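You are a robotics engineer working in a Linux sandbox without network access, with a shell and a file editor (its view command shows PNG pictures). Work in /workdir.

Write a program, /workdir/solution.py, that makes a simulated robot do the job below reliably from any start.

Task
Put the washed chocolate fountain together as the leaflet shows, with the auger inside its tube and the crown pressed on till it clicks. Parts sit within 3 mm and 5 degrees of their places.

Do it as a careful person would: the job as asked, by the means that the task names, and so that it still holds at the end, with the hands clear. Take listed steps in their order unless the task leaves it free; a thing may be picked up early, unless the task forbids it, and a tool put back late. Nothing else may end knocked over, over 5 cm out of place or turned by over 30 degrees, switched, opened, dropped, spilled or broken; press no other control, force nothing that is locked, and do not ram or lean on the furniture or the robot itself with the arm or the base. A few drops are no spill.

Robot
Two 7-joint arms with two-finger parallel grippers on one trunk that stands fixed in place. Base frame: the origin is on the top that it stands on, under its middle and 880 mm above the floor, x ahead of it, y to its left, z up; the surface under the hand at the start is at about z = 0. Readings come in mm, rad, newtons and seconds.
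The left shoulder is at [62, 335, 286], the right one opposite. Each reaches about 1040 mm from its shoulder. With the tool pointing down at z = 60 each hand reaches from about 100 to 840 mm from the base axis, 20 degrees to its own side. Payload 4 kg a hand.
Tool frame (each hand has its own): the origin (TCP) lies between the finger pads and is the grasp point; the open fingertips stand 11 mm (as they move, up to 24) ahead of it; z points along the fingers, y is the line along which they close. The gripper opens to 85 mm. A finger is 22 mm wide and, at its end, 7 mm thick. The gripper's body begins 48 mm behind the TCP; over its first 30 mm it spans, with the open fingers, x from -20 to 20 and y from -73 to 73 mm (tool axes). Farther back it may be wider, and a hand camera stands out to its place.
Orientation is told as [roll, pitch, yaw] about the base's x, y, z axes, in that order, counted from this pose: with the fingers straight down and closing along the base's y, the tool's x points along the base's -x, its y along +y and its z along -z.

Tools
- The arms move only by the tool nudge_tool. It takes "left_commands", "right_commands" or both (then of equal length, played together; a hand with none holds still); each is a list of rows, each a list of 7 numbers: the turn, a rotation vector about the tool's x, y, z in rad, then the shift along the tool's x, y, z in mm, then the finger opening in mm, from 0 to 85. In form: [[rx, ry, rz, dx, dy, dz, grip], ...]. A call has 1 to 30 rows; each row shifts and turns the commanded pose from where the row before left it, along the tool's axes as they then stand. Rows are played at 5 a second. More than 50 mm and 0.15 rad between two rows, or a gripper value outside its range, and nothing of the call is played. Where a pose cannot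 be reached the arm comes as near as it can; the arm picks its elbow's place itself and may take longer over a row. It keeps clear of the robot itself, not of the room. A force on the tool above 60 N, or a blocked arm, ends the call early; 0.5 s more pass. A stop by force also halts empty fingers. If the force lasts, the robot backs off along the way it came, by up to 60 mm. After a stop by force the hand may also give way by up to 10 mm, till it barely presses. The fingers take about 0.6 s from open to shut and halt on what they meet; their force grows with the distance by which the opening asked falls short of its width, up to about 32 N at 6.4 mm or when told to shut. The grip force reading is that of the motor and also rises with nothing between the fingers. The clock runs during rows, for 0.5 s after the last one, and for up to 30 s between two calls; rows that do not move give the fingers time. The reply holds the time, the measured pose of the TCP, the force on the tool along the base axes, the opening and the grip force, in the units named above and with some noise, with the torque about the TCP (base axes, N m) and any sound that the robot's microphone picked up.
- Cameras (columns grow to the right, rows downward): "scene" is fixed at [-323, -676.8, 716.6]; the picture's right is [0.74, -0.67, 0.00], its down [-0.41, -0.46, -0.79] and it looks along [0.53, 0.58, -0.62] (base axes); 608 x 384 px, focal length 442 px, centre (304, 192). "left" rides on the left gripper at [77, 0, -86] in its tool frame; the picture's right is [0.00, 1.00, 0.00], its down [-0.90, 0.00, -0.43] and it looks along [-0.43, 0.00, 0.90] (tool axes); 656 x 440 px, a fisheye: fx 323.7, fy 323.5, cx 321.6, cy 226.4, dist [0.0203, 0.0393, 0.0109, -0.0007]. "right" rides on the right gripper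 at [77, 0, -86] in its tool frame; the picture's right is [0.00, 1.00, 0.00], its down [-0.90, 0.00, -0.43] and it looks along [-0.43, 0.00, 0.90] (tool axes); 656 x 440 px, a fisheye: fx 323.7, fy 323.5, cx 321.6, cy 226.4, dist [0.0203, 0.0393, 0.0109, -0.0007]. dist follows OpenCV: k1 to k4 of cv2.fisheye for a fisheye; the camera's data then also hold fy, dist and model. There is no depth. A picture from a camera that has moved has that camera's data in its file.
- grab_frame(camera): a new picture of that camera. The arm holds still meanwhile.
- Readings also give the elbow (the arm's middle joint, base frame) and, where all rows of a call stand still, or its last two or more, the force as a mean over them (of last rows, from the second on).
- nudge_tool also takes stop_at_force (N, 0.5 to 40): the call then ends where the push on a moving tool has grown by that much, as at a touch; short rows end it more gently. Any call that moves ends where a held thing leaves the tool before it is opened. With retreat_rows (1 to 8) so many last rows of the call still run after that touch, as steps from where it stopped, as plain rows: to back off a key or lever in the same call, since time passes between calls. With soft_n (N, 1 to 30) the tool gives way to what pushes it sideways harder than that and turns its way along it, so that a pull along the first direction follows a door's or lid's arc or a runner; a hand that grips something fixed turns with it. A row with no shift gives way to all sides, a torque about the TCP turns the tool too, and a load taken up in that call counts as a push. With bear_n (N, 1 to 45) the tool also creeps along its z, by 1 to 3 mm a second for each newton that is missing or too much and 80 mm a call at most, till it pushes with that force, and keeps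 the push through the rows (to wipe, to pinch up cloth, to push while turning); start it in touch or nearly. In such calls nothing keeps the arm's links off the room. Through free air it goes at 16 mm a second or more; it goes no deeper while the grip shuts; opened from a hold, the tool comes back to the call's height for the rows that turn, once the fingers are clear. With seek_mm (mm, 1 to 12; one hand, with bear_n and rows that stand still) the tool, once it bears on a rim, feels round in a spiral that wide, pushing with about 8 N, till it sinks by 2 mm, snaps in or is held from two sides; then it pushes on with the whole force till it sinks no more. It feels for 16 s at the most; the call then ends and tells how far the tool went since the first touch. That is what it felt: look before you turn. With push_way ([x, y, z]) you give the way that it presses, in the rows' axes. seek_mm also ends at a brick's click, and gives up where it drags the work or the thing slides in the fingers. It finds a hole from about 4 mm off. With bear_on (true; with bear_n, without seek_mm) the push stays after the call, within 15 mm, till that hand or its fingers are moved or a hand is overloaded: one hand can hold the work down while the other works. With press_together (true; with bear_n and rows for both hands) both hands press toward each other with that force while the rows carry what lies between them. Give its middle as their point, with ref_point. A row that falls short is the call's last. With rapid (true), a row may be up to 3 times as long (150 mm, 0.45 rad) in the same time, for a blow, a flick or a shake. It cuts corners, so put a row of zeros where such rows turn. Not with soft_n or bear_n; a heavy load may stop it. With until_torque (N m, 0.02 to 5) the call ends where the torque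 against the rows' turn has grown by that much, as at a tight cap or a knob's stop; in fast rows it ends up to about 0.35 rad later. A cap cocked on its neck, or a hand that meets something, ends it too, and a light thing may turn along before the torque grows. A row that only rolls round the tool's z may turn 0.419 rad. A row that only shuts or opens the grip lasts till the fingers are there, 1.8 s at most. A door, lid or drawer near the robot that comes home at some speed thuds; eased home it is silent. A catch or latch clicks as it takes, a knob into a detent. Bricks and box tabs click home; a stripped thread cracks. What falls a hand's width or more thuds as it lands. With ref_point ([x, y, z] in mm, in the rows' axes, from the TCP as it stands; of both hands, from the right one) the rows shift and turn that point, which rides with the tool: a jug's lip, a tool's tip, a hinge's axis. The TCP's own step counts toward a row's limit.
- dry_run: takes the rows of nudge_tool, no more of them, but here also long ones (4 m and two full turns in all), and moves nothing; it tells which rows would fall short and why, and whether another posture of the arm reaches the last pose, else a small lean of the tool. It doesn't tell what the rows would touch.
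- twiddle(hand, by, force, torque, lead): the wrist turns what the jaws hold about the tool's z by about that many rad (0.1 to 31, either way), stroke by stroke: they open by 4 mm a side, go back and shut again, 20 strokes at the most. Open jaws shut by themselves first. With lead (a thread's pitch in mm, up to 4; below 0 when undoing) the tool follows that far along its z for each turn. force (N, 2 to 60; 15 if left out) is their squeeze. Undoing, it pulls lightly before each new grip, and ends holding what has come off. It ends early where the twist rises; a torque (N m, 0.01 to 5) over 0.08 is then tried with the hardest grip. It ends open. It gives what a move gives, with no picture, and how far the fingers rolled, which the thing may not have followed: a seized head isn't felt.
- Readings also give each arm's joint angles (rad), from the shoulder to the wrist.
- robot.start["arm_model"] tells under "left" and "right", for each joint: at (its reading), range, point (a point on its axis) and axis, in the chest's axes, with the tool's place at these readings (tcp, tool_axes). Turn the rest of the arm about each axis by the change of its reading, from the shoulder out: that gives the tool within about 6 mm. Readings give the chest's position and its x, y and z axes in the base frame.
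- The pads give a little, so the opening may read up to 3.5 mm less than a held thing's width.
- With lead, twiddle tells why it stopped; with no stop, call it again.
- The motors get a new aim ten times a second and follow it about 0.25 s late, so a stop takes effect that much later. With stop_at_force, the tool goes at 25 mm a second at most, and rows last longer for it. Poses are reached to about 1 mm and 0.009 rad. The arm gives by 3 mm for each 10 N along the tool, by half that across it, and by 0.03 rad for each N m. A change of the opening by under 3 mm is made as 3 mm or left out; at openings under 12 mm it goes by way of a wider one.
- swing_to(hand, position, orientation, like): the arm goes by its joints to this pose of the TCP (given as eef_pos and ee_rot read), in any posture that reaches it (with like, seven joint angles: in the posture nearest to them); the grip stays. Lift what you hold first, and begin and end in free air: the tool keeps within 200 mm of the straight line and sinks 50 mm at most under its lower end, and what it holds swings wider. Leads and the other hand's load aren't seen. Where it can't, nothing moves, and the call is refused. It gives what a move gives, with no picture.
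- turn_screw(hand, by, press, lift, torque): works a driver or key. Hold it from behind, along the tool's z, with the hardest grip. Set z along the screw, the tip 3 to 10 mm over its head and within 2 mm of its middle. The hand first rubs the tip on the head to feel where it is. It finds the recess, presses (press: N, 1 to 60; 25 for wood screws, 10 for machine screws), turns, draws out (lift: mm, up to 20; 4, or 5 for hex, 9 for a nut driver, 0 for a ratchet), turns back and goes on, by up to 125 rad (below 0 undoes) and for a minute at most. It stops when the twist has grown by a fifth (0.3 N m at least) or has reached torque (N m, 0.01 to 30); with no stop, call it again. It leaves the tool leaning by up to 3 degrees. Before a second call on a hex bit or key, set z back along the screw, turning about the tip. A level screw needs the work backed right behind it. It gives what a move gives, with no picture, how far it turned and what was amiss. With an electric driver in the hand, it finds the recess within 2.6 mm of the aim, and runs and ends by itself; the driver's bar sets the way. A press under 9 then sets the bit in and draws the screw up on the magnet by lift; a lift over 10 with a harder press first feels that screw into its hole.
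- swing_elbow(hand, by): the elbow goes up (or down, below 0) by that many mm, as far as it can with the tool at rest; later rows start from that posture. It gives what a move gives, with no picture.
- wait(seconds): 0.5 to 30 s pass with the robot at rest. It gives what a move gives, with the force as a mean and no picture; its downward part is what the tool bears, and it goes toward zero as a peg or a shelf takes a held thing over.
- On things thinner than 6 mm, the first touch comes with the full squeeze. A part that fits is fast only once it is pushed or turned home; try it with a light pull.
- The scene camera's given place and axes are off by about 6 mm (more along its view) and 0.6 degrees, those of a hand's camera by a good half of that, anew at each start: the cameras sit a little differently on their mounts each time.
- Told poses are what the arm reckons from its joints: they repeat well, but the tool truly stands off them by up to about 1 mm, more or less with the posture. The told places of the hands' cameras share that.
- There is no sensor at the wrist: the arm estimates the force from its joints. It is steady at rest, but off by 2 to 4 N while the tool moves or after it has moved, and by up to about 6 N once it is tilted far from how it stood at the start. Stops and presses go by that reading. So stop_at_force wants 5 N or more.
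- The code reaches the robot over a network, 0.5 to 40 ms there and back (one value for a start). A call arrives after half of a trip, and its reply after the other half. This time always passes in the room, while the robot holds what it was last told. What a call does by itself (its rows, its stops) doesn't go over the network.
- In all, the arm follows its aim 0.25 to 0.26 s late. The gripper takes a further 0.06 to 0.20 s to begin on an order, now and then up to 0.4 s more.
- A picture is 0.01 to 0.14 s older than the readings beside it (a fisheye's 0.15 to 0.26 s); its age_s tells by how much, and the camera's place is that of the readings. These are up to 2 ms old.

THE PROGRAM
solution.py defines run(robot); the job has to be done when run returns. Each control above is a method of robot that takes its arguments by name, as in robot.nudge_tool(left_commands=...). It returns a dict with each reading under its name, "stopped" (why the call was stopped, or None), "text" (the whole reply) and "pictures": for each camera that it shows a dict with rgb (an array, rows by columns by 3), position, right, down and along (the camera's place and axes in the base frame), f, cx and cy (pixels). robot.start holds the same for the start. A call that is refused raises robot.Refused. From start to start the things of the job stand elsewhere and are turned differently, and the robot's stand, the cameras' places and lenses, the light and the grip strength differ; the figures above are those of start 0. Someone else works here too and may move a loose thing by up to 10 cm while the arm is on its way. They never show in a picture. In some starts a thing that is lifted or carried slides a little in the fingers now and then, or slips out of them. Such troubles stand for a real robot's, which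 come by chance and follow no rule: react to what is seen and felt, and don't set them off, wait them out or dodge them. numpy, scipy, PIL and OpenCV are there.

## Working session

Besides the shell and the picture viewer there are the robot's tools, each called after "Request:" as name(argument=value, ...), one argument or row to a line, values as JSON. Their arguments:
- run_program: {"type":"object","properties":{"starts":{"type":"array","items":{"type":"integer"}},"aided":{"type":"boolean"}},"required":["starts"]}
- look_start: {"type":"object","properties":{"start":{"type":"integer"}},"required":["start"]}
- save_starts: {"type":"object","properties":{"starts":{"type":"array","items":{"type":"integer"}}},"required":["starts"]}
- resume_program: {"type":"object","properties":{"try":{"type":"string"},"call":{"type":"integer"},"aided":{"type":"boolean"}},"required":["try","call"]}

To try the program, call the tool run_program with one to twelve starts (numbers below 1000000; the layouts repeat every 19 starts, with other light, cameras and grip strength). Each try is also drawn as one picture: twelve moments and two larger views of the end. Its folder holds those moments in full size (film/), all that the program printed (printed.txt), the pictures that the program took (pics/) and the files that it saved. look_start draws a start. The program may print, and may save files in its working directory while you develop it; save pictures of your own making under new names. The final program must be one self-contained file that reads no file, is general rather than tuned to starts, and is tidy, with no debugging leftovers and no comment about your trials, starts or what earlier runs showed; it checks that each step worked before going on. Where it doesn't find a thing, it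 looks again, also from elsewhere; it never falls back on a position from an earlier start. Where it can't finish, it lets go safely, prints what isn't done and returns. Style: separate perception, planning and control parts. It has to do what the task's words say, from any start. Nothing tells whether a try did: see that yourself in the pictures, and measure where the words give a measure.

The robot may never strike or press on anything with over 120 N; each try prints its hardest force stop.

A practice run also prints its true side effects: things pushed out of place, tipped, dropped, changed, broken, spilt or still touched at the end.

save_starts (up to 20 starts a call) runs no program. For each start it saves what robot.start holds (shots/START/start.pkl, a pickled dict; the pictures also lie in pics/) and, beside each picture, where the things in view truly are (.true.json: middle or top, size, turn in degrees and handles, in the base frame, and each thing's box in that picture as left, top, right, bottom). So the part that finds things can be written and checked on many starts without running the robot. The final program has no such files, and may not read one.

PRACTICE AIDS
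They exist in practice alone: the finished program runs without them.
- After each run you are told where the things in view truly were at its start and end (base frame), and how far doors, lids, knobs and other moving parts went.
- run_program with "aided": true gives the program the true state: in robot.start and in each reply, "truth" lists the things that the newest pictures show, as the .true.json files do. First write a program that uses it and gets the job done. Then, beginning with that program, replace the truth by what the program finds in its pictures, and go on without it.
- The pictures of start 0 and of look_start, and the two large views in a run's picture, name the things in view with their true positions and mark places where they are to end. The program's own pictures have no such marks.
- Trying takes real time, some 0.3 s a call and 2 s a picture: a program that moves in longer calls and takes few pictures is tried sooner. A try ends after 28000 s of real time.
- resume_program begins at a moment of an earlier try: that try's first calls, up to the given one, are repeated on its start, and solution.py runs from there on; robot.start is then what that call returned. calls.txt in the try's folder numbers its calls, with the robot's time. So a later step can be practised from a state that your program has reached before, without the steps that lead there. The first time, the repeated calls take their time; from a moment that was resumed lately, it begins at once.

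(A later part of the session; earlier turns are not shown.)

Request:
run_program(
  starts=[0,10,9,4],
  aided=true,
)

```text
start 0: the program ran to its end; ended at 192 s after 103 calls; force stops 0; side effects: cf tube is still touched; picture: runs/011_start0/film.png
truly, at the start (base frame, mm): fountain motor base middle [290.0, 26.0, 40.0], turned -8.0 degrees; fountain bowl middle [300.0, -199.0, 16.0], turned -119.0 degrees; fountain auger middle [324.0, -397.0, 76.0], turned -84.0 degrees; fountain tube middle [202.0, -474.0, 16.0], turned -66.0 degrees; spacer collar middle [264.0, 431.0, 18.0], turned -95.0 degrees; large fountain tier middle [397.0, 379.0, 23.0], turned -90.0 degrees; middle fountain tier middle [397.0, 191.0, 23.0], turned 177.0 degrees; small fountain tier middle [249.0, 311.0, 23.0], turned 143.0 degrees; fountain crown middle [289.0, 200.0, 20.0], turned -90.0 degrees; fountain peg board middle [368.0, -392.0, 14.0], turned -84.0 degrees; beaker middle [450.0, -560.0, 55.0], turned -90.0 degrees; small shallow steel pan middle [560.0, -400.0, 33.0], turned -90.0 degrees; fountain tier board middle [355.0, 305.0, 4.0], turned -90.0 degrees; spray bottle middle [620.0, -560.0, 135.0], turned 110.0 degrees; highball glass middle [480.0, -690.0, 73.0], turned -90.0 degrees; chocolate fountain leaflet middle [580.0, 300.0, 133.0], turned -90.0 degrees
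truly, at the end (base frame, mm): fountain motor base middle [290.0, 26.0, 40.0], turned -8.0 degrees; fountain bowl middle [290.0, 26.0, 71.0], turned -63.0 degrees; fountain auger middle [290.0, 26.0, 127.0], turned -72.0 degrees; fountain tube middle [203.0, -475.0, 123.0], turned -65.0 degrees; spacer collar middle [264.0, 431.0, 18.0], turned -95.0 degrees; large fountain tier middle [397.0, 379.0, 23.0], turned -90.0 degrees; middle fountain tier middle [397.0, 191.0, 23.0], turned 177.0 degrees; small fountain tier middle [249.0, 311.0, 23.0], turned 143.0 degrees; fountain crown middle [289.0, 200.0, 20.0], turned -90.0 degrees; hardness meter middle [247.0, -673.0, 9.0], turned -93.0 degrees; fountain peg board middle [369.0, -392.0, 14.0], turned -84.0 degrees; probe thermometer middle [327.0, -673.0, 9.0], turned -86.0 degrees; beaker middle [450.0, -560.0, 55.0], turned -90.0 degrees; probe thermometer power button middle [332.0, -754.0, 22.0], slid to -0.0 (shut 0.0, open 4.0); spoon drawer middle [96.0, -250.0, -143.0], slid to 0.0 (shut 0.0, open 368.0); highball glass middle [480.0, -690.0, 73.0], turned -90.0 degrees
truly, parts that move: hardness meter power button slides from 0 (shut) to 4 (open) mm: -0 at the start, -0 to -0 on the way, -0 at the end; probe thermometer power button slides from 0 (shut) to 4 (open) mm: -0 at the start, -0 to -0 on the way, -0 at the end; spray bottle trigger turns from 0 (shut) to 20 (open) degrees: -0 at the start, -0 to -0 on the way, -0 at the end; spoon drawer slides from 0 (shut) to 368 (open) mm: 0 at the start, 0 to 0 on the way, 0 at the end; fork drawer slides from 0 (shut) to 368 (open) mm: 0 at the start, 0 to 0 on the way, 0 at the end
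CRASH 
           ~~~~~~~^^^^^^^^^^^^^^^^^
  File "solution.py", line 1233, in travel
    raise NoWay(f"the {self.side} arm found no way to its aim")
<run_path>.NoWay: the right arm found no way to its aim

start 10: the program ran to its end; ended at 264 s after 221 calls; force stops 0; side effects: cf auger is still touched; picture: runs/011_start10/film.png
truly, at the start (base frame, mm): fountain motor base middle [282.0, 34.0, 40.0], turned -97.0 degrees; fountain bowl middle [321.0, -179.0, 16.0], turned 102.0 degrees; fountain auger middle [326.0, -449.0, 76.0], turned -80.0 degrees; fountain tube middle [394.0, -338.0, 71.0], turned -16.0 degrees; spacer collar middle [242.0, 436.0, 17.0], turned 27.0 degrees; large fountain tier middle [380.0, 371.0, 23.0], turned -87.0 degrees; middle fountain tier middle [402.0, 212.0, 23.0], turned -87.0 degrees; small fountain tier middle [277.0, 289.0, 23.0], turned -87.0 degrees; fountain crown middle [278.0, 163.0, 20.0], turned -114.0 degrees; fountain peg board middle [371.0, -441.0, 14.0], turned -80.0 degrees; beaker middle [450.0, -560.0, 55.0], turned -90.0 degrees; small shallow steel pan middle [560.0, -400.0, 33.0], turned -90.0 degrees; spray bottle middle [620.0, -560.0, 135.0], turned 110.0 degrees; highball glass middle [480.0, -690.0, 73.0], turned -90.0 degrees; probe thermometer middle [327.0, -673.0, 9.0], turned -86.0 degrees; hardness meter middle [247.0, -673.0, 9.0], turned -93.0 degrees
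truly, at the end (base frame, mm): fountain motor base middle [282.0, 34.0, 40.0], turned -97.0 degrees; fountain bowl middle [282.0, 33.0, 71.0], turned -161.0 degrees; fountain auger middle [287.0, 34.0, 153.0], turned -82.0 degrees; fountain tube middle [394.0, -338.0, 71.0], turned -16.0 degrees; spacer collar middle [242.0, 436.0, 17.0], turned 27.0 degrees; large fountain tier middle [380.0, 371.0, 23.0], turned -87.0 degrees; middle fountain tier middle [402.0, 212.0, 23.0], turned -87.0 degrees; small fountain tier middle [277.0, 289.0, 23.0], turned -87.0 degrees; fountain crown middle [278.0, 163.0, 20.0], turned -114.0 degrees; coffee cup middle [518.0, -47.0, 33.0], turned -148.0 degrees; fountain tier board middle [342.0, 293.0, 4.0], turned -87.0 degrees; cutlery pot middle [625.0, -40.0, 65.0], turned -90.0 degrees; soup bowl middle [575.0, -195.0, 28.0], turned 64.0 degrees; chocolate fountain leaflet middle [578.0, 313.0, 133.0], turned -91.0 degrees
truly, parts that move: hardness meter power button slides from 0 (shut) to 4 (open) mm: -0 at the start, -0 to -0 on the way, -0 at the end; probe thermometer power button slides from 0 (shut) to 4 (open) mm: -0 at the start, -0 to -0 on the way, -0 at the end; spray bottle trigger turns from 0 (shut) to 20 (open) degrees: -0 at the start, -0 to -0 on the way, -0 at the end; spoon drawer slides from 0 (shut) to 368 (open) mm: 0 at the start, 0 to 0 on the way, 0 at the end; fork drawer slides from 0 (shut) to 368 (open) mm: 0 at the start, 0 to 0 on the way, 0 at the end
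CRASH nd, site)
    ~~~~~~~~~~^^^^^^^^^^^^
  File "solution.py", line 1506, in lower
    raise Trouble(f"the {shape.name} did not go onto its place")
<run_path>.Trouble: the auger did not go onto its place

start 9: the program ran to its end; ended at 297 s after 158 calls; force stops 0; side effects: cf collar is still touched; picture: runs/011_start9/film.png
truly, at the start (base frame, mm): fountain motor base middle [262.0, 11.0, 40.0], turned -60.0 degrees; fountain bowl middle [247.0, -194.0, 16.0], turned 178.0 degrees; fountain auger middle [276.0, -404.0, 76.0], turned -66.0 degrees; fountain tube middle [381.0, -401.0, 79.0], turned 107.0 degrees; spacer collar middle [253.0, 423.0, 18.0], turned -112.0 degrees; large fountain tier middle [387.0, 363.0, 23.0], turned -87.0 degrees; middle fountain tier middle [396.0, 204.0, 23.0], turned -91.0 degrees; small fountain tier middle [256.0, 279.0, 23.0], turned -173.0 degrees; fountain crown middle [289.0, 178.0, 20.0], turned -87.0 degrees; beaker middle [450.0, -560.0, 55.0], turned -90.0 degrees; fountain peg board middle [317.0, -386.0, 14.0], turned -66.0 degrees; fountain tier board middle [349.0, 286.0, 4.0], turned -87.0 degrees; small shallow steel pan middle [560.0, -400.0, 33.0], turned -90.0 degrees; spray bottle trigger middle [633.0, -594.0, 225.0], turned to -0.0 degrees (shut 0.0, open 20.0); chocolate fountain leaflet middle [580.0, 300.0, 133.0], turned -90.0 degrees; spray bottle middle [620.0, -560.0, 135.0], turned 110.0 degrees
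truly, at the end (base frame, mm): fountain motor base middle [262.0, 11.0, 40.0], turned -60.0 degrees; fountain bowl middle [262.0, 10.0, 71.0], turned -86.0 degrees; fountain tube middle [263.0, 10.0, 130.0], turned 170.0 degrees; spacer collar middle [252.0, 423.0, 118.0], turned -112.0 degrees; large fountain tier middle [387.0, 363.0, 23.0], turned -87.0 degrees; middle fountain tier middle [396.0, 204.0, 23.0], turned -91.0 degrees; small fountain tier middle [256.0, 279.0, 23.0], turned -173.0 degrees; fountain crown middle [289.0, 178.0, 20.0], turned -87.0 degrees; fountain tier board middle [349.0, 286.0, 4.0], turned -87.0 degrees; hardness meter middle [247.0, -673.0, 9.0], turned -93.0 degrees; hardness meter power button middle [243.0, -754.0, 22.0], slid to -0.0 (shut 0.0, open 4.0); probe thermometer middle [327.0, -673.0, 9.0], turned -86.0 degrees; probe thermometer power button middle [332.0, -754.0, 22.0], slid to -0.0 (shut 0.0, open 4.0); beaker middle [450.0, -560.0, 55.0], turned -90.0 degrees; chocolate fountain leaflet middle [580.0, 300.0, 133.0], turned -90.0 degrees; highball glass middle [480.0, -690.0, 73.0], turned -90.0 degrees
truly, parts that move: spray bottle trigger turns from 0 (shut) to 20 (open) degrees: -0 at the start, -0 to -0 on the way, -0 at the end; hardness meter power button slides from 0 (shut) to 4 (open) mm: -0 at the start, -0 to -0 on the way, -0 at the end; probe thermometer power button slides from 0 (shut) to 4 (open) mm: -0 at the start, -0 to -0 on the way, -0 at the end; filter head valve turns from 0 (shut) to 90 (open) degrees: 90 at the start, 90 to 90 on the way, 90 at the end
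CRASH )
           ~~~~~~~^^^^^^^^^^^^^^^^^
  File "solution.py", line 1233, in travel
    raise NoWay(f"the {self.side} arm found no way to its aim")
<run_path>.NoWay: the left arm found no way to its aim

start 4: the program ran to its end; ended at 202 s after 105 calls; force stops 0; side effects: thermometer is still touched; picture: runs/011_start4/film.png
truly, at the start (base frame, mm): fountain motor base middle [294.0, 76.0, 40.0], turned 170.0 degrees; fountain bowl middle [205.0, -153.0, 16.0], turned 40.0 degrees; fountain auger middle [247.0, -350.0, 76.0], turned -107.0 degrees; fountain tube middle [276.0, -518.0, 16.0], turned 161.0 degrees; spacer collar middle [228.0, 490.0, 17.0], turned -107.0 degrees; large fountain tier middle [337.0, 415.0, 23.0], turned -90.0 degrees; middle fountain tier middle [329.0, 293.0, 23.0], turned -4.0 degrees; small fountain tier middle [180.0, 343.0, 22.0], turned -124.0 degrees; fountain crown middle [193.0, 226.0, 20.0], turned -164.0 degrees; beaker middle [400.0, -510.0, 55.0], turned -90.0 degrees; highball glass middle [430.0, -640.0, 73.0], turned -90.0 degrees; probe thermometer middle [284.0, -624.0, 9.0], turned -94.0 degrees; probe thermometer power button middle [278.0, -705.0, 22.0], slid to -0.0 (shut 0.0, open 4.0); hardness meter middle [202.0, -625.0, 9.0], turned -89.0 degrees; fountain tier board middle [295.0, 340.0, 4.0], turned -90.0 degrees; hardness meter power button middle [203.0, -707.0, 22.0], slid to -0.0 (shut 0.0, open 4.0)
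truly, at the end (base frame, mm): fountain motor base middle [294.0, 76.0, 40.0], turned 170.0 degrees; fountain bowl middle [294.0, 76.0, 71.0], turned 89.0 degrees; fountain auger middle [294.0, 76.0, 127.0], turned -3.0 degrees; fountain tube middle [276.0, -518.0, 16.0], turned 161.0 degrees; spacer collar middle [228.0, 490.0, 17.0], turned -107.0 degrees; large fountain tier middle [337.0, 415.0, 23.0], turned -90.0 degrees; middle fountain tier middle [329.0, 293.0, 23.0], turned -4.0 degrees; small fountain tier middle [180.0, 343.0, 22.0], turned -124.0 degrees; fountain crown middle [193.0, 226.0, 20.0], turned -164.0 degrees; probe thermometer middle [284.0, -623.0, 9.0], turned -95.0 degrees; hardness meter middle [202.0, -625.0, 9.0], turned -89.0 degrees; beaker middle [400.0, -510.0, 55.0], turned -90.0 degrees; highball glass middle [430.0, -640.0, 73.0], turned -90.0 degrees; fountain peg board middle [290.0, -363.0, 14.0], turned -107.0 degrees; pint glass middle [550.0, -640.0, 75.0], turned -90.0 degrees; spray bottle middle [570.0, -510.0, 135.0], turned 110.0 degrees
truly, parts that move: probe thermometer power button slides from 0 (shut) to 4 (open) mm: -0 at the start, -0 to -0 on the way, -0 at the end; hardness meter power button slides from 0 (shut) to 4 (open) mm: -0 at the start, -0 to -0 on the way, -0 at the end; spray bottle trigger turns from 0 (shut) to 20 (open) degrees: -0 at the start, -0 to -0 on the way, -0 at the end; spoon drawer slides from 0 (shut) to 368 (open) mm: 0 at the start, 0 to 0 on the way, 0 at the end; fork drawer slides from 0 (shut) to 368 (open) mm: 0 at the start, 0 to 0 on the way, 0 at the end
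CRASH hape))
  File "solution.py", line 1460, in pick
    raise Trouble(f"the fingers met something on their way to the {shape.name}")
<run_path>.Trouble: the fingers met something on their way to the tube
```

```bash
cd /workdir; grep -v -E " shot [0-9]+ " runs/011_start9/log.txt | cut -c1-330 | head -120
```

```text
4   travel right #0 0.52 rad 2.2s tcp [215.4,-610.1,290.3] q [-1.1,0.1,0.0,1.9,0.0,1.2,-2.1] qerr 0.01
14   travel left #0 1.90 rad 9.5s tcp [277.2,513.4,293.0] q [-0.7,-0.2,0.2,2.2,-0.2,0.9,0.7] qerr 0.22
16   travel left #0 0.42 rad 2.1s tcp [273.6,340.2,291.8] q [-0.6,-0.5,-0.2,2.3,-0.3,1.0,0.5] qerr 0.03
18   travel left #0 0.64 rad 2.6s tcp [275.3,136.0,293.4] q [-0.6,-0.6,-0.9,2.1,-0.5,1.0,0.1] qerr 0.06
22   travel left #0 0.86 rad 4.0s tcp [263.4,43.3,223.7] q [-0.4,0.3,-1.4,2.1,0.1,0.7,0.6] qerr 0.04
29   swing left 1.54 rad 6.2s
29   travel left #0 1.52 rad 6.2s tcp [235.5,6.1,222.6] q [-0.9,-0.7,-1.7,1.9,-0.4,1.0,-0.9] qerr 0.03
29 base 0.20222625 <mot 0.78 [261.8,10.4,40.0] t0.0 err[-0.2,-0.6,-0.0]>
35   travel left #0 1.36 rad 6.1s tcp [216.9,609.4,292.8] q [-1.3,0.1,-0.3,1.8,0.0,1.2,-1.1] qerr 0.30
41   swing right 1.90 rad 36.8s
41   travel right #0 1.93 rad 6.3s tcp [277.9,-507.2,292.6] q [0.0,-0.4,0.5,2.2,0.3,0.9,-0.1] qerr 0.04
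43   travel right #0 0.37 rad 2.4s tcp [275.2,-339.9,291.8] q [0.3,-0.5,0.2,2.3,0.1,1.0,-0.2] qerr 0.30
46   travel right #0 0.65 rad 2.9s tcp [276.5,-136.4,293.4] q [0.3,-0.2,-0.5,2.1,0.1,0.9,-0.6] qerr 0.38
50   swing right 1.04 rad 4.2s
50   travel right #0 1.07 rad 4.2s tcp [262.0,-19.4,222.2] q [-0.3,0.3,-1.3,2.1,0.2,0.7,0.5] qerr 0.03
56   swing right 1.48 rad 5.9s
56   travel right #0 1.45 rad 5.9s tcp [233.5,18.0,222.6] q [-0.9,-0.7,-1.7,1.8,-0.4,1.1,-1.0] qerr 0.03
56 candidates <bow 0.62 [248.1,-194.8,16.3] t0.0 err[1.1,-0.8,0.3]> <bow 0.15 [392.2,368.6,24.2] t0.0 err[145.2,562.6,8.2]> <bow 0.12 [252.4,426.9,16.2] t0.0 err[5.4,620.9,0.2]>
56 candidates <lar 0.64 [387.3,364.1,22.9] t0.0 err[0.3,1.1,-0.1]> <lar 0.21 [401.5,203.5,20.1] t12.3 err[14.5,-159.5,-2.9]> <lar 0.13 [253.0,421.4,14.9] t0.0 err[-134.0,58.4,-8.1]>
56 candidates <mid 0.70 [396.4,204.1,23.0] t0.0 err[0.4,0.1,0.0]> <mid 0.21 [255.3,281.8,22.9] t0.0 err[-140.7,77.8,-0.1]> <mid 0.19 [290.6,179.0,22.9] t0.0 err[-105.4,-25.0,-0.1]>
56 candidates <sma 0.66 [256.3,279.0,22.9] t0.0 err[0.3,0.0,-0.1]> <sma 0.24 [291.0,177.6,22.9] t0.0 err[35.0,-101.4,-0.1]> <sma 0.19 [253.1,420.2,14.9] t0.0 err[-2.9,141.2,-8.1]>
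56 candidates <cro 0.61 [289.3,178.4,19.5] t0.0 err[0.3,0.4,-0.5]> <cro 0.23 [257.3,421.5,16.5] t11.2 err[-31.7,243.5,-3.5]> <cro 0.17 [288.4,161.3,2.1] t2.0 err[-0.6,-16.7,-17.9]>
56 candidates <spa 0.56 [252.8,423.5,17.8] t0.0 err[-0.2,0.5,-0.2]> <spa 0.19 [333.2,-675.0,17.8] t0.0 err[80.2,-1098.0,-0.2]> <spa 0.15 [414.7,-431.4,9.7] t0.0 err[161.7,-854.4,-8.3]>
56 calibrated <mot 0.79 [262.5,10.4,39.9] t0.1 err[0.5,-0.6,-0.1]> <bow 0.64 [248.0,-194.8,16.3] t0.1 err[1.0,-0.8,0.3]> <lar 0.65 [387.5,364.1,22.9] t0.1 err[0.5,1.1,-0.1]> <mid 0.70 [396.6,204.0,23.0] t0.1 err[0.6,0.0,0.0]> <sma 0.68 [256.5,279.2,22.8] t0.0 err[0.5,0.2,-0.2]> <cro 0.63 [289.5,178.5,19.6] t0.0 err[0.5,0.5,-0.4]
56 beaker <bea 0.28 [452.4,-561.3,55.0] t0.0 err[2.4,-1.3,0.0]> <bea 0.20 [369.7,357.3,55.0] t0.0 err[-80.3,917.3,-0.0]>
56 candidates <tub 0.43 [381.7,-400.9,79.0] t0.0 err[0.7,0.1,-0.0]> <tub 0.21 [462.1,620.8,71.0] t0.0 err[81.1,1021.8,-8.0]> <tub 0.15 [430.0,240.6,34.0] t71.0 err[49.0,641.6,-45.0]> <tub 0.14 [284.5,117.2,71.0] t0.0 err[-96.5,518.2,-8.0]>
86   swing right 0.54 rad 29.4s
86   travel right #0 0.49 rad 29.4s tcp [336.7,-322.4,240.5] q [-1.2,-0.6,-1.4,2.3,0.1,0.8,-1.4] qerr 0.05
92   swing right 1.31 rad 5.7s
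95   travel right #0 2.37 rad 9.6s tcp [316.9,-466.2,241.6] q [-1.3,0.2,-0.1,2.2,2.5,-1.2,-0.8] qerr 0.15
95   closer <tub 0.43 [380.6,-401.1,78.9] t0.0 err[-0.4,-0.1,-0.1]> <tub 0.26 [318.1,-415.3,16.3] t90.0 err[-62.9,-14.3,-62.7]> <tub 0.25 [314.5,-357.1,10.9] t95.7 err[-66.5,43.9,-68.1]> <tub 0.10 [361.8,-375.4,79.0] t0.0 err[-19.2,25.6,0.0]> <tub 0.10 [421.7,-370.1,71.0] t0.0 err[40.7,30.9,-8.0]> <tub 0.07 [373.9,-390.7,39.9] t
104   travel right #0 2.46 rad 9.1s tcp [214.9,-610.1,292.3] q [-1.1,0.1,-0.1,1.8,0.0,1.2,-1.0] qerr 0.09
112   travel left #0 2.64 rad 7.0s tcp [396.5,685.8,232.9] q [-1.7,0.9,-1.1,1.4,0.1,1.3,1.6] qerr 0.07
117   swing left 1.33 rad 5.7s
117   travel left #0 1.32 rad 5.7s tcp [374.2,597.2,232.5] q [-1.1,0.1,-0.0,2.3,-1.2,0.5,1.8] qerr 0.01
117   closer <tub 0.32 [529.5,573.6,16.3] t90.0 err[148.5,974.6,-62.7]> <tub 0.29 [477.8,573.7,16.3] t90.0 err[96.8,974.7,-62.7]> <tub 0.18 [503.3,665.2,71.0] t0.0 err[122.3,1066.2,-8.0]> <tub 0.17 [472.9,654.2,79.0] t0.0 err[91.9,1055.2,0.0]> <tub 0.16 [480.3,660.9,36.7] t79.1 err[99.3,1061.9,-42.3]> <tub 0.16 [486.5,627.5,79.0
123   swing left 0.95 rad 3.2s
123   travel left #0 1.00 rad 5.5s tcp [384.3,318.7,195.4] q [-1.4,0.4,-1.0,2.3,-0.6,0.6,2.0] qerr 0.01
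132   travel left #0 2.00 rad 8.9s tcp [365.9,176.2,195.6] q [0.4,0.5,-0.8,2.1,-2.1,-1.3,0.5] qerr 0.01
132   closer <tub 0.18 [501.8,276.7,16.3] t90.0 err[120.8,677.7,-62.7]> <tub 0.18 [436.7,246.1,38.0] t76.0 err[55.7,647.1,-41.0]> <tub 0.18 [455.4,178.8,71.0] t0.0 err[74.4,579.8,-8.0]> <tub 0.17 [501.8,230.8,16.3] t90.0 err[120.8,631.8,-62.7]> <tub 0.16 [507.3,178.5,79.0] t0.0 err[126.3,579.5,-0.0]> <tub 0.11 [477.7,255.5,71.0]
132 candidates <aug 0.54 [277.2,-404.5,77.5] t0.1 err[1.2,-0.5,1.5]> <aug 0.19 [360.3,-369.2,75.5] t0.0 err[84.3,34.8,-0.5]> <aug 0.18 [353.0,561.9,67.5] t0.0 err[77.0,965.9,-8.5]>
146   travel left #0 2.58 rad 14.2s tcp [215.5,610.3,289.8] q [-0.9,0.1,0.1,1.9,-0.0,1.2,0.5] qerr 0.12
152   travel right #0 1.59 rad 5.3s tcp [250.8,-167.1,191.8] q [-1.3,-0.5,-1.7,2.1,-0.4,1.1,-1.9] qerr 0.15
152 PICK bowl right cost 1.58 lean 0.20 depth 25 toward [-0.1,-1.0,0.0]
153 seen <bow 0.61 [248.2,-194.9,16.0] t0.0 err[1.2,-0.9,0.0]> [0.3,-0.1,-0.3]
155 seen <bow 0.56 [247.9,-194.8,16.0] t0.0 err[0.9,-0.8,0.0]> [-0.4,0.1,-0.0]
158 feel [-1.1,-8.4,-43.7] -> [-1.0,-8.1,-43.6] F [1.2,-2.7,3.1] False
158 at grip [-0.3,-0.0,-0.2]
160 gripped 41.90 [0.2,-2.8,2.7] [-0.2,-0.1,0.0]
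162 load <bow 0.49 [248.9,-195.0,190.3] t0.4 err[0.9,-1.0,0.3]> change [-0.2,-0.7,-0.1] [0.4,0.1,0.1]
162 CARRY aside [0.1,-240.0,-0.6] [1.1]
162   swing trouble the right arm refused a swing: it found no way there; nothing moved from [-1.2,-0.4,-1.6,2.1,-0.3,1.1,-1.9] to [0.2,0.2,-1.0,1.7,0.3,1.2,-1.7]
169   swing right 1.69 rad 6.8s
172   travel right #1 2.27 rad 9.7s tcp [258.7,250.0,204.5] q [1.1,0.9,-0.7,1.0,0.7,1.4,-1.7] qerr 0.15
172 load <bow 0.52 [263.3,250.0,190.0] t0.0 err[1.3,-0.0,1.0]> change [1.0,0.8,0.0] [-0.1,-0.2,-0.0]
172 marker <mot 0.67 [263.2,9.8,39.8] t0.1 err[1.2,-1.2,-0.2]> [0.7,-0.5,-0.0]
172 guide <mot 0.67 [263.2,9.8,39.9] t0.1 err[1.2,-1.2,-0.1]> [-0.0,-0.1,-0.0]
176 load <bow 0.55 [262.6,9.7,110.1] t0.3 err[1.6,0.7,1.1]> change [0.3,-0.2,0.0] [0.0,-0.1,0.0]
177 ease 8 [0.6,0.3,8.6] [-0.3,0.1,-0.1]
178 ease 5 [-0.3,0.1,4.2] [0.4,-0.3,-0.1]
178 ease 3 [0.1,-0.0,3.2] [0.2,0.2,-0.1]
179 ease 1.50 [-0.1,-0.3,1.1] [-0.3,0.1,0.4]
180 ease 0 [0.4,0.1,0.7] [-0.2,-0.4,-0.1]
182 feel [-0.0,-0.0,-10.7] -> [-0.5,0.0,-11.4] F [0.3,-1.4,-0.6] False
183 feel [-0.0,-0.0,-13.3] -> [0.4,0.0,-13.4] F [0.7,0.4,-0.2] False
184 feel [-0.0,-0.0,-8.9] -> [-0.3,0.7,-3.6] F [0.8,1.4,-0.5] True
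184 LOWERED bowl step [0.0,0.0,0.0] foot [0.1,0.8,1.3] lowest 0.00
187 PLACED <bow 0.71 [263.4,10.2,71.2] t0.4 err[1.4,0.2,0.2]> [0.1,0.5,0.1]
195   swing right 1.73 rad 6.0s
200   swing right 1.36 rad 4.6s
200   travel right #0 3.11 rad 10.6s tcp [275.4,-431.4,265.7] q [1.1,-0.6,1.2,2.1,0.3,1.3,1.4] qerr 0.00
200 PICK auger right cost 1.80 lean 0.20 depth 15 toward [0.1,1.0,-0.0]
200 seen <aug 0.40 [276.9,-404.5,75.5] t0.0 err[0.9,-0.5,-0.5]> [-0.3,0.0,-2.0]
202 seen <aug 0.52 [277.0,-404.1,75.5] t0.1 err[1.0,-0.1,-0.5]> [0.1,0.3,-0.0]
205 feel [-0.1,7.4,-34.4] -> [-0.7,7.4,-34.7] F [0.6,0.7,3.8] False
205 at grip [-0.1,-0.6,0.3]
206 gripped 13.70 [1.4,0.6,3.7] [-0.1,-0.6,0.3]
209 load <aug 0.43 [277.2,-404.9,240.0] t0.6 err[0.2,-0.9,-0.0]> change [1.1,-0.7,0.0] [-0.6,0.3,-0.1]
209 CARRY aside [-49.1,0.0,-9.2] [0.5]
214   travel right #0 0.74 rad 5.1s tcp [263.2,-43.9,319.7] q [1.1,-0.0,0.3,1.8,-0.1,1.2,0.8] qerr 0.28
214 load <aug 0.48 [264.1,-39.7,241.9] t0.6 err[1.1,-0.7,0.9]> change [-0.9,0.8,-0.2] [0.8,-0.0,0.2]
214 marker <bow 0.73 [263.0,9.1,71.0] t0.0 err[1.0,-0.9,0.0]> [-0.2,-0.7,-0.1]
214 guide <bow 0.73 [263.0,9.1,71.0] t0.0 err[1.0,-0.9,0.0]> [-0.0,-0.0,-0.1]
216 load <aug 0.65 [263.3,9.1,161.4] t0.4 err[0.3,0.1,1.4]> change [0.7,-0.3,-0.3] [-0.3,0.1,-0.1]
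218 ease 8 [0.1,-0.1,8.4] [0.3,-0.3,0.1]
218 ease 5 [-0.0,0.5,4.9] [-0.3,0.1,0.1]
219 ease 3 [0.1,0.3,2.5] [0.2,0.2,-0.0]
220 ease 1.50 [0.2,-0.7,1.7] [0.2,0.2,-0.0]
220 ease 0 [-0.5,-0.0,-0.3] [-0.3,-0.2,0.0]
221 ease -0.50 [-0.4,0.1,-0.1] [-0.3,-0.5,0.0]
222 ease -1 [0.7,0.5,-1.4] [0.1,0.3,-0.0]
223 feel [-0.0,-0.0,-8.6] -> [-0.7,0.1,-8.4] F [0.7,0.4,2.7] False
224 feel [-0.0,-0.0,-9.2] -> [0.4,-0.4,-9.5] F [1.4,0.4,2.6] False
226 feel [-0.0,-0.0,-8.7] -> [0.2,0.5,-3.7] F [1.7,-0.7,4.9] True
226 LOWERED auger step [0.0,0.0,0.0] foot [-0.1,1.0,1.0] lowest 0.00
228 PLACED <aug 0.43 [262.9,11.1,126.3] t1.2 err[0.9,0.1,-0.7]> [0.0,3.3,-1.2]
235   swing right 0.96 rad 3.2s
238   swing right 0.92 rad 3.0s
238   travel right #0 1.92 rad 7.9s tcp [326.9,-425.0,263.6] q [-0.8,-0.1,0.0,2.2,-0.5,0.9,1.4] qerr 0.02
238 PICK tube right cost 2.21 lean 0.40 depth 36 toward [0.9,0.4,0.0]
239 seen <tub 0.48 [380.8,-401.1,79.0] t0.0 err[-0.2,-0.1,-0.0]> [0.2,-0.0,0.1]
240 seen <tub 0.57 [381.1,-401.0,79.0] t0.1 err[0.1,-0.0,-0.0]> [0.3,0.1,-0.0]
244 feel [19.3,9.6,-52.5] -> [18.2,10.2,-52.3] F [1.1,0.2,2.4] False
244 at grip [-0.6,-1.0,-0.5]
246 gripped 32.80 [0.9,1.0,4.1] [-0.1,0.5,-0.2]
248 load <tub 0.46 [381.7,-401.7,179.0] t0.1 err[0.7,0.3,0.0]> change [0.1,0.2,-0.0] [-0.1,0.1,-0.0]
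248 CARRY aside [-87.3,0.0,-37.4] [0.5]
253   swing right 0.84 rad 2.9s
253   travel right #0 1.12 rad 5.4s tcp [262.5,-92.4,344.3] q [0.5,-0.2,0.0,2.0,-0.4,1.2,1.2] qerr 0.01
253 load <tub 0.53 [263.2,-86.1,284.1] t0.3 err[1.2,-0.1,0.1]> change [-0.6,0.4,-0.7] [0.3,0.0,0.2]
253 marker <bow 0.64 [262.8,8.9,70.9] t0.0 err[0.8,-1.1,-0.1]> [-0.2,-0.3,-0.3]
253 guide <bow 0.64 [262.8,8.9,70.9] t0.1 err[0.8,-1.1,-0.1]> [0.0,0.0,-0.3]
256 load <tub 0.48 [263.6,8.7,280.7] t0.3 err[0.6,-0.3,-0.3]> change [-0.1,-0.2,0.2] [0.1,0.2,0.0]
257 ease 8 [-0.3,-0.3,7.8] [-0.3,0.1,0.2]
258 ease 5 [0.1,0.4,5.0] [0.1,-0.2,-0.2]
259 ease 3 [0.4,0.3,3.3] [-0.0,-0.1,-0.1]
259 ease 1.50 [-0.8,0.2,0.9] [-0.0,-0.1,-0.1]
260 ease 0 [0.5,-0.8,0.8] [-0.1,0.4,0.3]
261 ease -0.50 [0.1,0.4,-0.6] [-0.0,-0.2,-0.2]
262 feel [-0.0,-0.0,-9.4] -> [-0.1,-0.2,-10.4] F [3.2,1.1,1.8] False
```

```bash
cd /workdir; grep -v -E " shot [0-9]+ | ease " runs/011_start9/log.txt | cut -c1-250 | sed -n '104,140p' | grep -v "^ "; grep -E " shot " runs/011_start9/log.txt | awk '{printf "%s:%s ",$1,$6}'; echo; echo; grep -v -E " shot [0-9]+ | ease |travel|swing" runs/011_start10/log.txt | cut -c1-200 | sed -n '/PICK auger/,$p' | head -40
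```

```text
270 feel [-0.0,-0.0,-10.5] -> [0.6,0.6,-6.1] F [1.9,0.8,3.6] True
270 LOWERED tube step [0.0,0.0,0.0] foot [1.3,0.6,0.4] lowest 0.00
272 PLACED <tub 0.62 [263.5,9.3,127.2] t0.2 err[0.5,-0.7,-2.8]> [0.5,0.5,-2.8]
280   swing right 1.25 rad 3.9s
280   travel right #0 1.61 rad 7.8s tcp [214.9,-610.2,289.3] q [-1.0,0.1,0.1,1.9,-0.0,1.2,1.1] qerr 0.06
284   swing left 0.83 rad 3.3s
287   swing left 0.76 rad 2.9s
287   travel left #0 1.61 rad 6.2s tcp [234.8,515.4,126.2] q [-1.9,1.0,-1.0,1.9,0.2,1.2,2.2] qerr 0.01
287 PICK spacer collar left cost 2.28 lean 0.85 depth 11 toward [0.2,-1.0,-0.0]
288 seen <spa 0.55 [252.9,422.2,17.8] t0.0 err[-0.1,-0.8,-0.2]> [-0.2,-1.5,0.0]
290 seen <spa 0.58 [252.6,422.4,17.8] t0.0 err[-0.4,-0.6,-0.2]> [-0.3,0.2,-0.0]
293 feel [4.4,-26.5,-24.0] -> [4.0,-26.8,-24.1] F [-2.3,-0.9,3.0] False
293 at grip [0.0,0.5,0.2]
295 gripped 42.50 [-2.1,-0.9,4.4] [-0.0,0.4,0.2]
296 load <spa 0.55 [251.8,423.2,119.4] t0.4 err[-0.2,0.2,1.4]> change [0.6,-0.0,-1.5] [0.3,-0.0,0.3]
296 CARRY aside [-46.0,-0.0,-52.7] [1.8]
296   travel trouble the left arm found no way to its aim 3 from [-1.9,0.9,-1.1,2.1,0.1,1.0,2.1]
296 CRASH Traceback (most recent call last):
<run_path>.NoWay: the left arm found no way to its aim

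14:22 16:28 18:33 22:41 29:50 41:70 43:75 46:81 50:88 56:97 86:169 95:185 112:207 117:218 123:226 132:241 153:274 155:279 162:293 172:318 176:330 187:352 200:375 202:380 209:395 214:407 216:416 228:440 239:459 240:465 248:480 253:496 256:504 272:537 288:561 290:566 296:579 

123 PICK auger right cost 2.94 lean 0.60 depth 15 toward [0.8,0.6,0.0]
124 seen <aug 0.46 [327.1,-450.2,75.5] t0.1 err[1.1,-1.2,-0.5]> [0.1,-0.7,-0.0]
126 seen <aug 0.38 [326.7,-450.3,75.5] t0.0 err[0.7,-1.3,-0.5]> [-0.5,-0.1,-0.0]
129 feel [17.9,12.5,-31.5] -> [18.2,12.4,-32.0] F [1.3,1.5,-0.2] False
129 at grip [-0.2,0.3,0.5]
130 gripped 13.70 [1.0,1.5,2.1] [0.1,0.3,-0.6]
132 load <aug 0.34 [328.1,-451.3,239.7] t0.2 err[0.1,-2.3,-0.3] T1> change [-0.2,0.8,0.4] [0.2,-0.0,0.1]
132 CARRY aside [-106.8,-0.0,-74.1] [1.2]
148 load <aug 0.30 [170.0,-33.1,240.5] t0.1 err[-1.0,-3.1,-0.5] T2> change [-1.0,0.4,-0.4] [0.1,-0.0,0.1]
148 marker <bow 0.64 [283.3,31.8,71.0] t0.0 err[1.3,-1.2,0.0]> [0.5,-0.2,-0.1]
148 guide <bow 0.64 [283.3,31.8,71.0] t0.1 err[1.3,-1.2,0.0]> [0.0,0.0,-0.1]
152 load <aug 0.29 [283.3,33.0,161.4] t0.3 err[-0.7,-2.0,-0.6] T2> change [0.8,-0.3,0.7] [-0.0,0.0,-0.0]
157 feel [-0.0,-0.0,-9.9] -> [0.2,0.7,-4.3] F [0.1,1.6,0.1] True
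157 LOWERED auger step [0.0,0.0,0.0] foot [-0.3,1.3,19.6] lowest 0.00
158 load <aug 0.30 [282.7,32.5,151.7] t0.2 err[-1.3,-2.5,-1.3] T2> change [-0.3,-0.3,-0.1] [0.0,-0.0,0.0]
165 feel [-0.0,-0.0,-8.7] -> [0.1,0.2,-2.9] F [0.7,2.5,-1.0] True
165 LOWERED auger step [0.0,0.0,0.0] foot [0.2,0.7,19.5] lowest 0.00
166 load <aug 0.31 [283.6,31.3,151.3] t0.1 err[-1.4,-2.7,-0.7] T2> change [-0.1,0.2,0.2] [0.1,-0.0,0.0]
171 feel [-0.0,-0.0,-10.3] -> [-0.1,0.3,-4.4] F [1.6,1.9,-1.0] True
171 LOWERED auger step [0.8,0.0,0.0] foot [2.0,0.3,19.4] lowest 0.00
172 load <aug 0.27 [283.8,31.3,151.2] t0.3 err[-1.2,-2.7,-0.8] T2> change [-0.1,0.1,0.1] [0.0,-0.0,0.0]
179 feel [-0.0,-0.0,-8.7] -> [-0.5,0.4,-2.9] F [1.0,1.3,-1.2] True
179 LOWERED auger step [-0.7,0.6,0.0] foot [-1.6,0.3,19.2] lowest 0.00
180 load <aug 0.30 [282.6,31.6,151.7] t0.3 err[-1.4,-2.4,-1.3] T2> change [-0.3,-0.2,-0.1] [0.0,-0.0,0.0]
187 feel [-0.0,-0.0,-8.9] -> [-0.3,0.6,-3.0] F [1.4,2.0,-0.7] True
187 LOWERED auger step [0.1,-1.1,0.0] foot [-0.1,-0.5,19.2] lowest 0.00
187 load <aug 0.29 [283.7,30.7,151.4] t0.1 err[-1.3,-2.3,-1.6] T2> change [0.1,0.0,0.3] [-0.0,-0.0,-0.0]
194 feel [-0.0,-0.0,-9.3] -> [-0.1,0.4,-3.5] F [1.8,1.8,-0.3] True
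194 LOWERED auger step [0.7,1.0,0.0] foot [0.4,1.6,19.0] lowest 0.00
194 load <aug 0.30 [283.7,32.7,151.6] t0.1 err[-2.3,-2.3,-1.4] T2> change [-0.2,0.0,0.0] [-0.0,0.0,-0.0]
200 feel [-0.0,-0.0,-10.0] -> [0.7,0.4,-4.1] F [0.9,2.0,-0.1] True
200 LOWERED auger step [-1.3,-0.2,0.0] foot [-0.9,0.5,18.8] lowest 0.00
200 load <aug 0.31 [282.5,32.2,151.6] t0.1 err[-1.5,-1.8,-1.4] T2> change [0.3,-0.4,0.3] [-0.0,0.0,-0.0]
206 feel [-0.0,-0.0,-10.2] -> [-1.1,0.2,-4.2] F [1.2,1.7,0.8] True
206 LOWERED auger step [1.3,-0.8,0.0] foot [0.1,-0.6,18.8] lowest 0.00
207 load <aug 0.29 [284.5,30.7,150.8] t0.1 err[-1.5,-2.3,-2.2] T2> change [-0.4,0.2,-0.1] [0.0,-0.0,0.0]
214 feel [-0.0,-0.0,-9.5] -> [0.1,1.0,-3.6] F [0.9,1.9,-0.2] True
214 LOWERED auger step [-0.4,1.6,0.0] foot [0.1,2.4,18.7] lowest 0.00
214 load <aug 0.30 [282.9,33.6,150.6] t0.2 err[-2.1,-2.4,-1.4] T2> change [0.1,0.2,0.2] [-0.0,-0.0,-0.0]
220 feel [-0.0,-0.0,-9.5] -> [-0.2,0.1,-3.7] F [1.3,2.3,-1.1] True
```

```bash
cd /workdir; for s in 0 4; do grep -E "beaker|candidates <[ta]|closer" runs/011_start$s/log.txt | cut -c1-260;  grep -v -E " shot [0-9]+ | ease " runs/011_start$s/log.txt | cut -c1-200 | sed -n '/PICK tube/,/CRASH/p'; grep -E "LOWERED|PLACED" runs/011_start$s/log.txt; done
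```

```text
67 beaker <bea 0.32 [451.0,-562.4,55.0] t0.0 err[1.0,-2.4,0.0]> <bea 0.21 [379.2,368.1,55.0] t0.1 err[-70.8,928.1,-0.0]>
67 candidates <tub 0.54 [202.3,-476.1,16.3] t90.0 err[0.3,-2.1,0.3] T90> <tub 0.32 [353.3,-364.9,10.5] t89.9 err[151.3,109.1,-5.5] T90> <tub 0.24 [466.2,621.4,71.1] t0.0 err[264.2,1095.4,55.1] T90> <tub 0.20 [466.5,562.8,71.0] t0.0 err[264.5,1036.8,55.0] T90> 
67 candidates <aug 0.58 [324.0,-398.9,75.7] t0.1 err[-0.0,-1.9,-0.3]> <aug 0.21 [414.0,-389.6,75.5] t0.0 err[90.0,7.4,-0.5]> <aug 0.19 [354.7,560.7,67.5] t0.0 err[30.7,957.7,-8.5]>
182 PICK tube right cost 4.34 lean 1.05 depth 36 toward [-0.1,0.2,-1.0]
183 seen <tub 0.61 [202.7,-475.7,16.3] t90.0 err[0.7,-1.7,0.3] T90> [0.5,0.3,-0.0]
185 seen <tub 0.61 [202.6,-475.9,16.3] t90.0 err[0.6,-1.9,0.3] T90> [-0.2,-0.1,-0.0]
189 feel [21.2,23.2,-48.6] -> [20.9,22.8,-48.7] F [-1.2,-0.8,1.9] False
189 at grip [0.4,-0.3,-0.2]
190 gripped 32.70 [-0.5,-0.3,2.3] [0.5,-0.2,-0.3]
192 load <tub 0.59 [202.0,-476.5,124.1] t89.8 err[-1.0,-1.5,0.1] T90> change [0.7,-0.7,-0.5] [-0.1,-0.3,-0.2]
192 CARRY aside [-89.3,-0.5,-156.3] []
192   travel trouble the right arm found no way to its aim 0 from [-1.6,0.4,0.0,2.3,-0.4,1.0,-0.8]
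192 CRASH Traceback (most recent call last):
127 LOWERED bowl step [0.0,0.0,0.0] foot [0.4,0.2,0.7] lowest 0.00
130 PLACED <bow 0.65 [291.3,23.7,71.1] t0.2 err[1.3,-2.3,0.1]> [0.6,-0.5,-0.0]
167 LOWERED auger step [0.0,0.0,0.0] foot [-0.0,0.4,-0.6] lowest 0.00
169 PLACED <aug 0.15 [289.2,23.7,128.3] t1.1 err[-0.8,-2.3,1.3]> [0.0,0.0,0.8]
58 beaker <bea 0.45 [400.4,-511.3,55.1] t0.0 err[0.4,-1.3,0.1]>
58 candidates <tub 0.57 [275.8,-519.0,16.4] t90.0 err[-0.2,-1.0,0.4] T90> <tub 0.30 [210.7,-672.3,38.1] t72.2 err[-65.3,-154.3,22.1] T90> <tub 0.29 [281.4,-672.0,38.6] t73.3 err[5.4,-154.0,22.6] T90> <tub 0.26 [283.7,-634.5,71.0] t0.0 err[7.7,-116.5,55.0] T90>
58 candidates <aug 0.44 [246.3,-350.7,77.7] t0.1 err[-0.7,-0.7,1.7]> <aug 0.39 [207.1,-654.2,32.9] t73.4 err[-39.9,-304.2,-43.1]> <aug 0.32 [279.7,-649.4,11.9] t90.0 err[32.7,-299.4,-64.1]> <aug 0.30 [286.7,-630.0,67.5] t0.0 err[39.7,-280.0,-8.5]> <aug 0.28 [2
97   closer <aug 0.61 [246.6,-350.8,75.5] t0.0 err[-0.4,-0.8,-0.5]> <aug 0.14 [274.3,-324.1,67.5] t0.0 err[27.3,25.9,-8.5]> <aug 0.08 [184.1,-372.3,67.5] t0.0 err[-62.9,-22.3,-8.5]>
196 PICK tube right cost 3.62 lean 1.05 depth 36 toward [-0.2,0.1,-1.0]
197 seen <tub 0.57 [277.0,-518.6,16.3] t90.0 err[1.0,-0.6,0.3] T90> [1.2,0.3,-0.1]
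198 seen <tub 0.59 [276.8,-518.1,16.3] t90.0 err[0.8,-0.1,0.3] T90> [-0.1,0.6,0.1]
202 feel [-3.4,31.1,-48.2] -> [-2.4,27.5,-41.7] F [1.5,-0.9,-1.3] True
202 CRASH Traceback (most recent call last):
136 LOWERED bowl step [0.0,0.0,0.0] foot [-0.2,0.1,0.4] lowest 0.00
139 PLACED <bow 0.68 [294.4,75.0,70.6] t0.4 err[0.4,-1.0,-0.4]> [0.2,-0.4,-0.5]
174 LOWERED auger step [0.0,0.0,0.0] foot [1.0,0.5,-0.3] lowest 0.00
176 PLACED <aug 0.51 [294.0,75.1,127.3] t0.3 err[0.0,-0.9,0.3]> [-0.6,0.6,-0.2]
```

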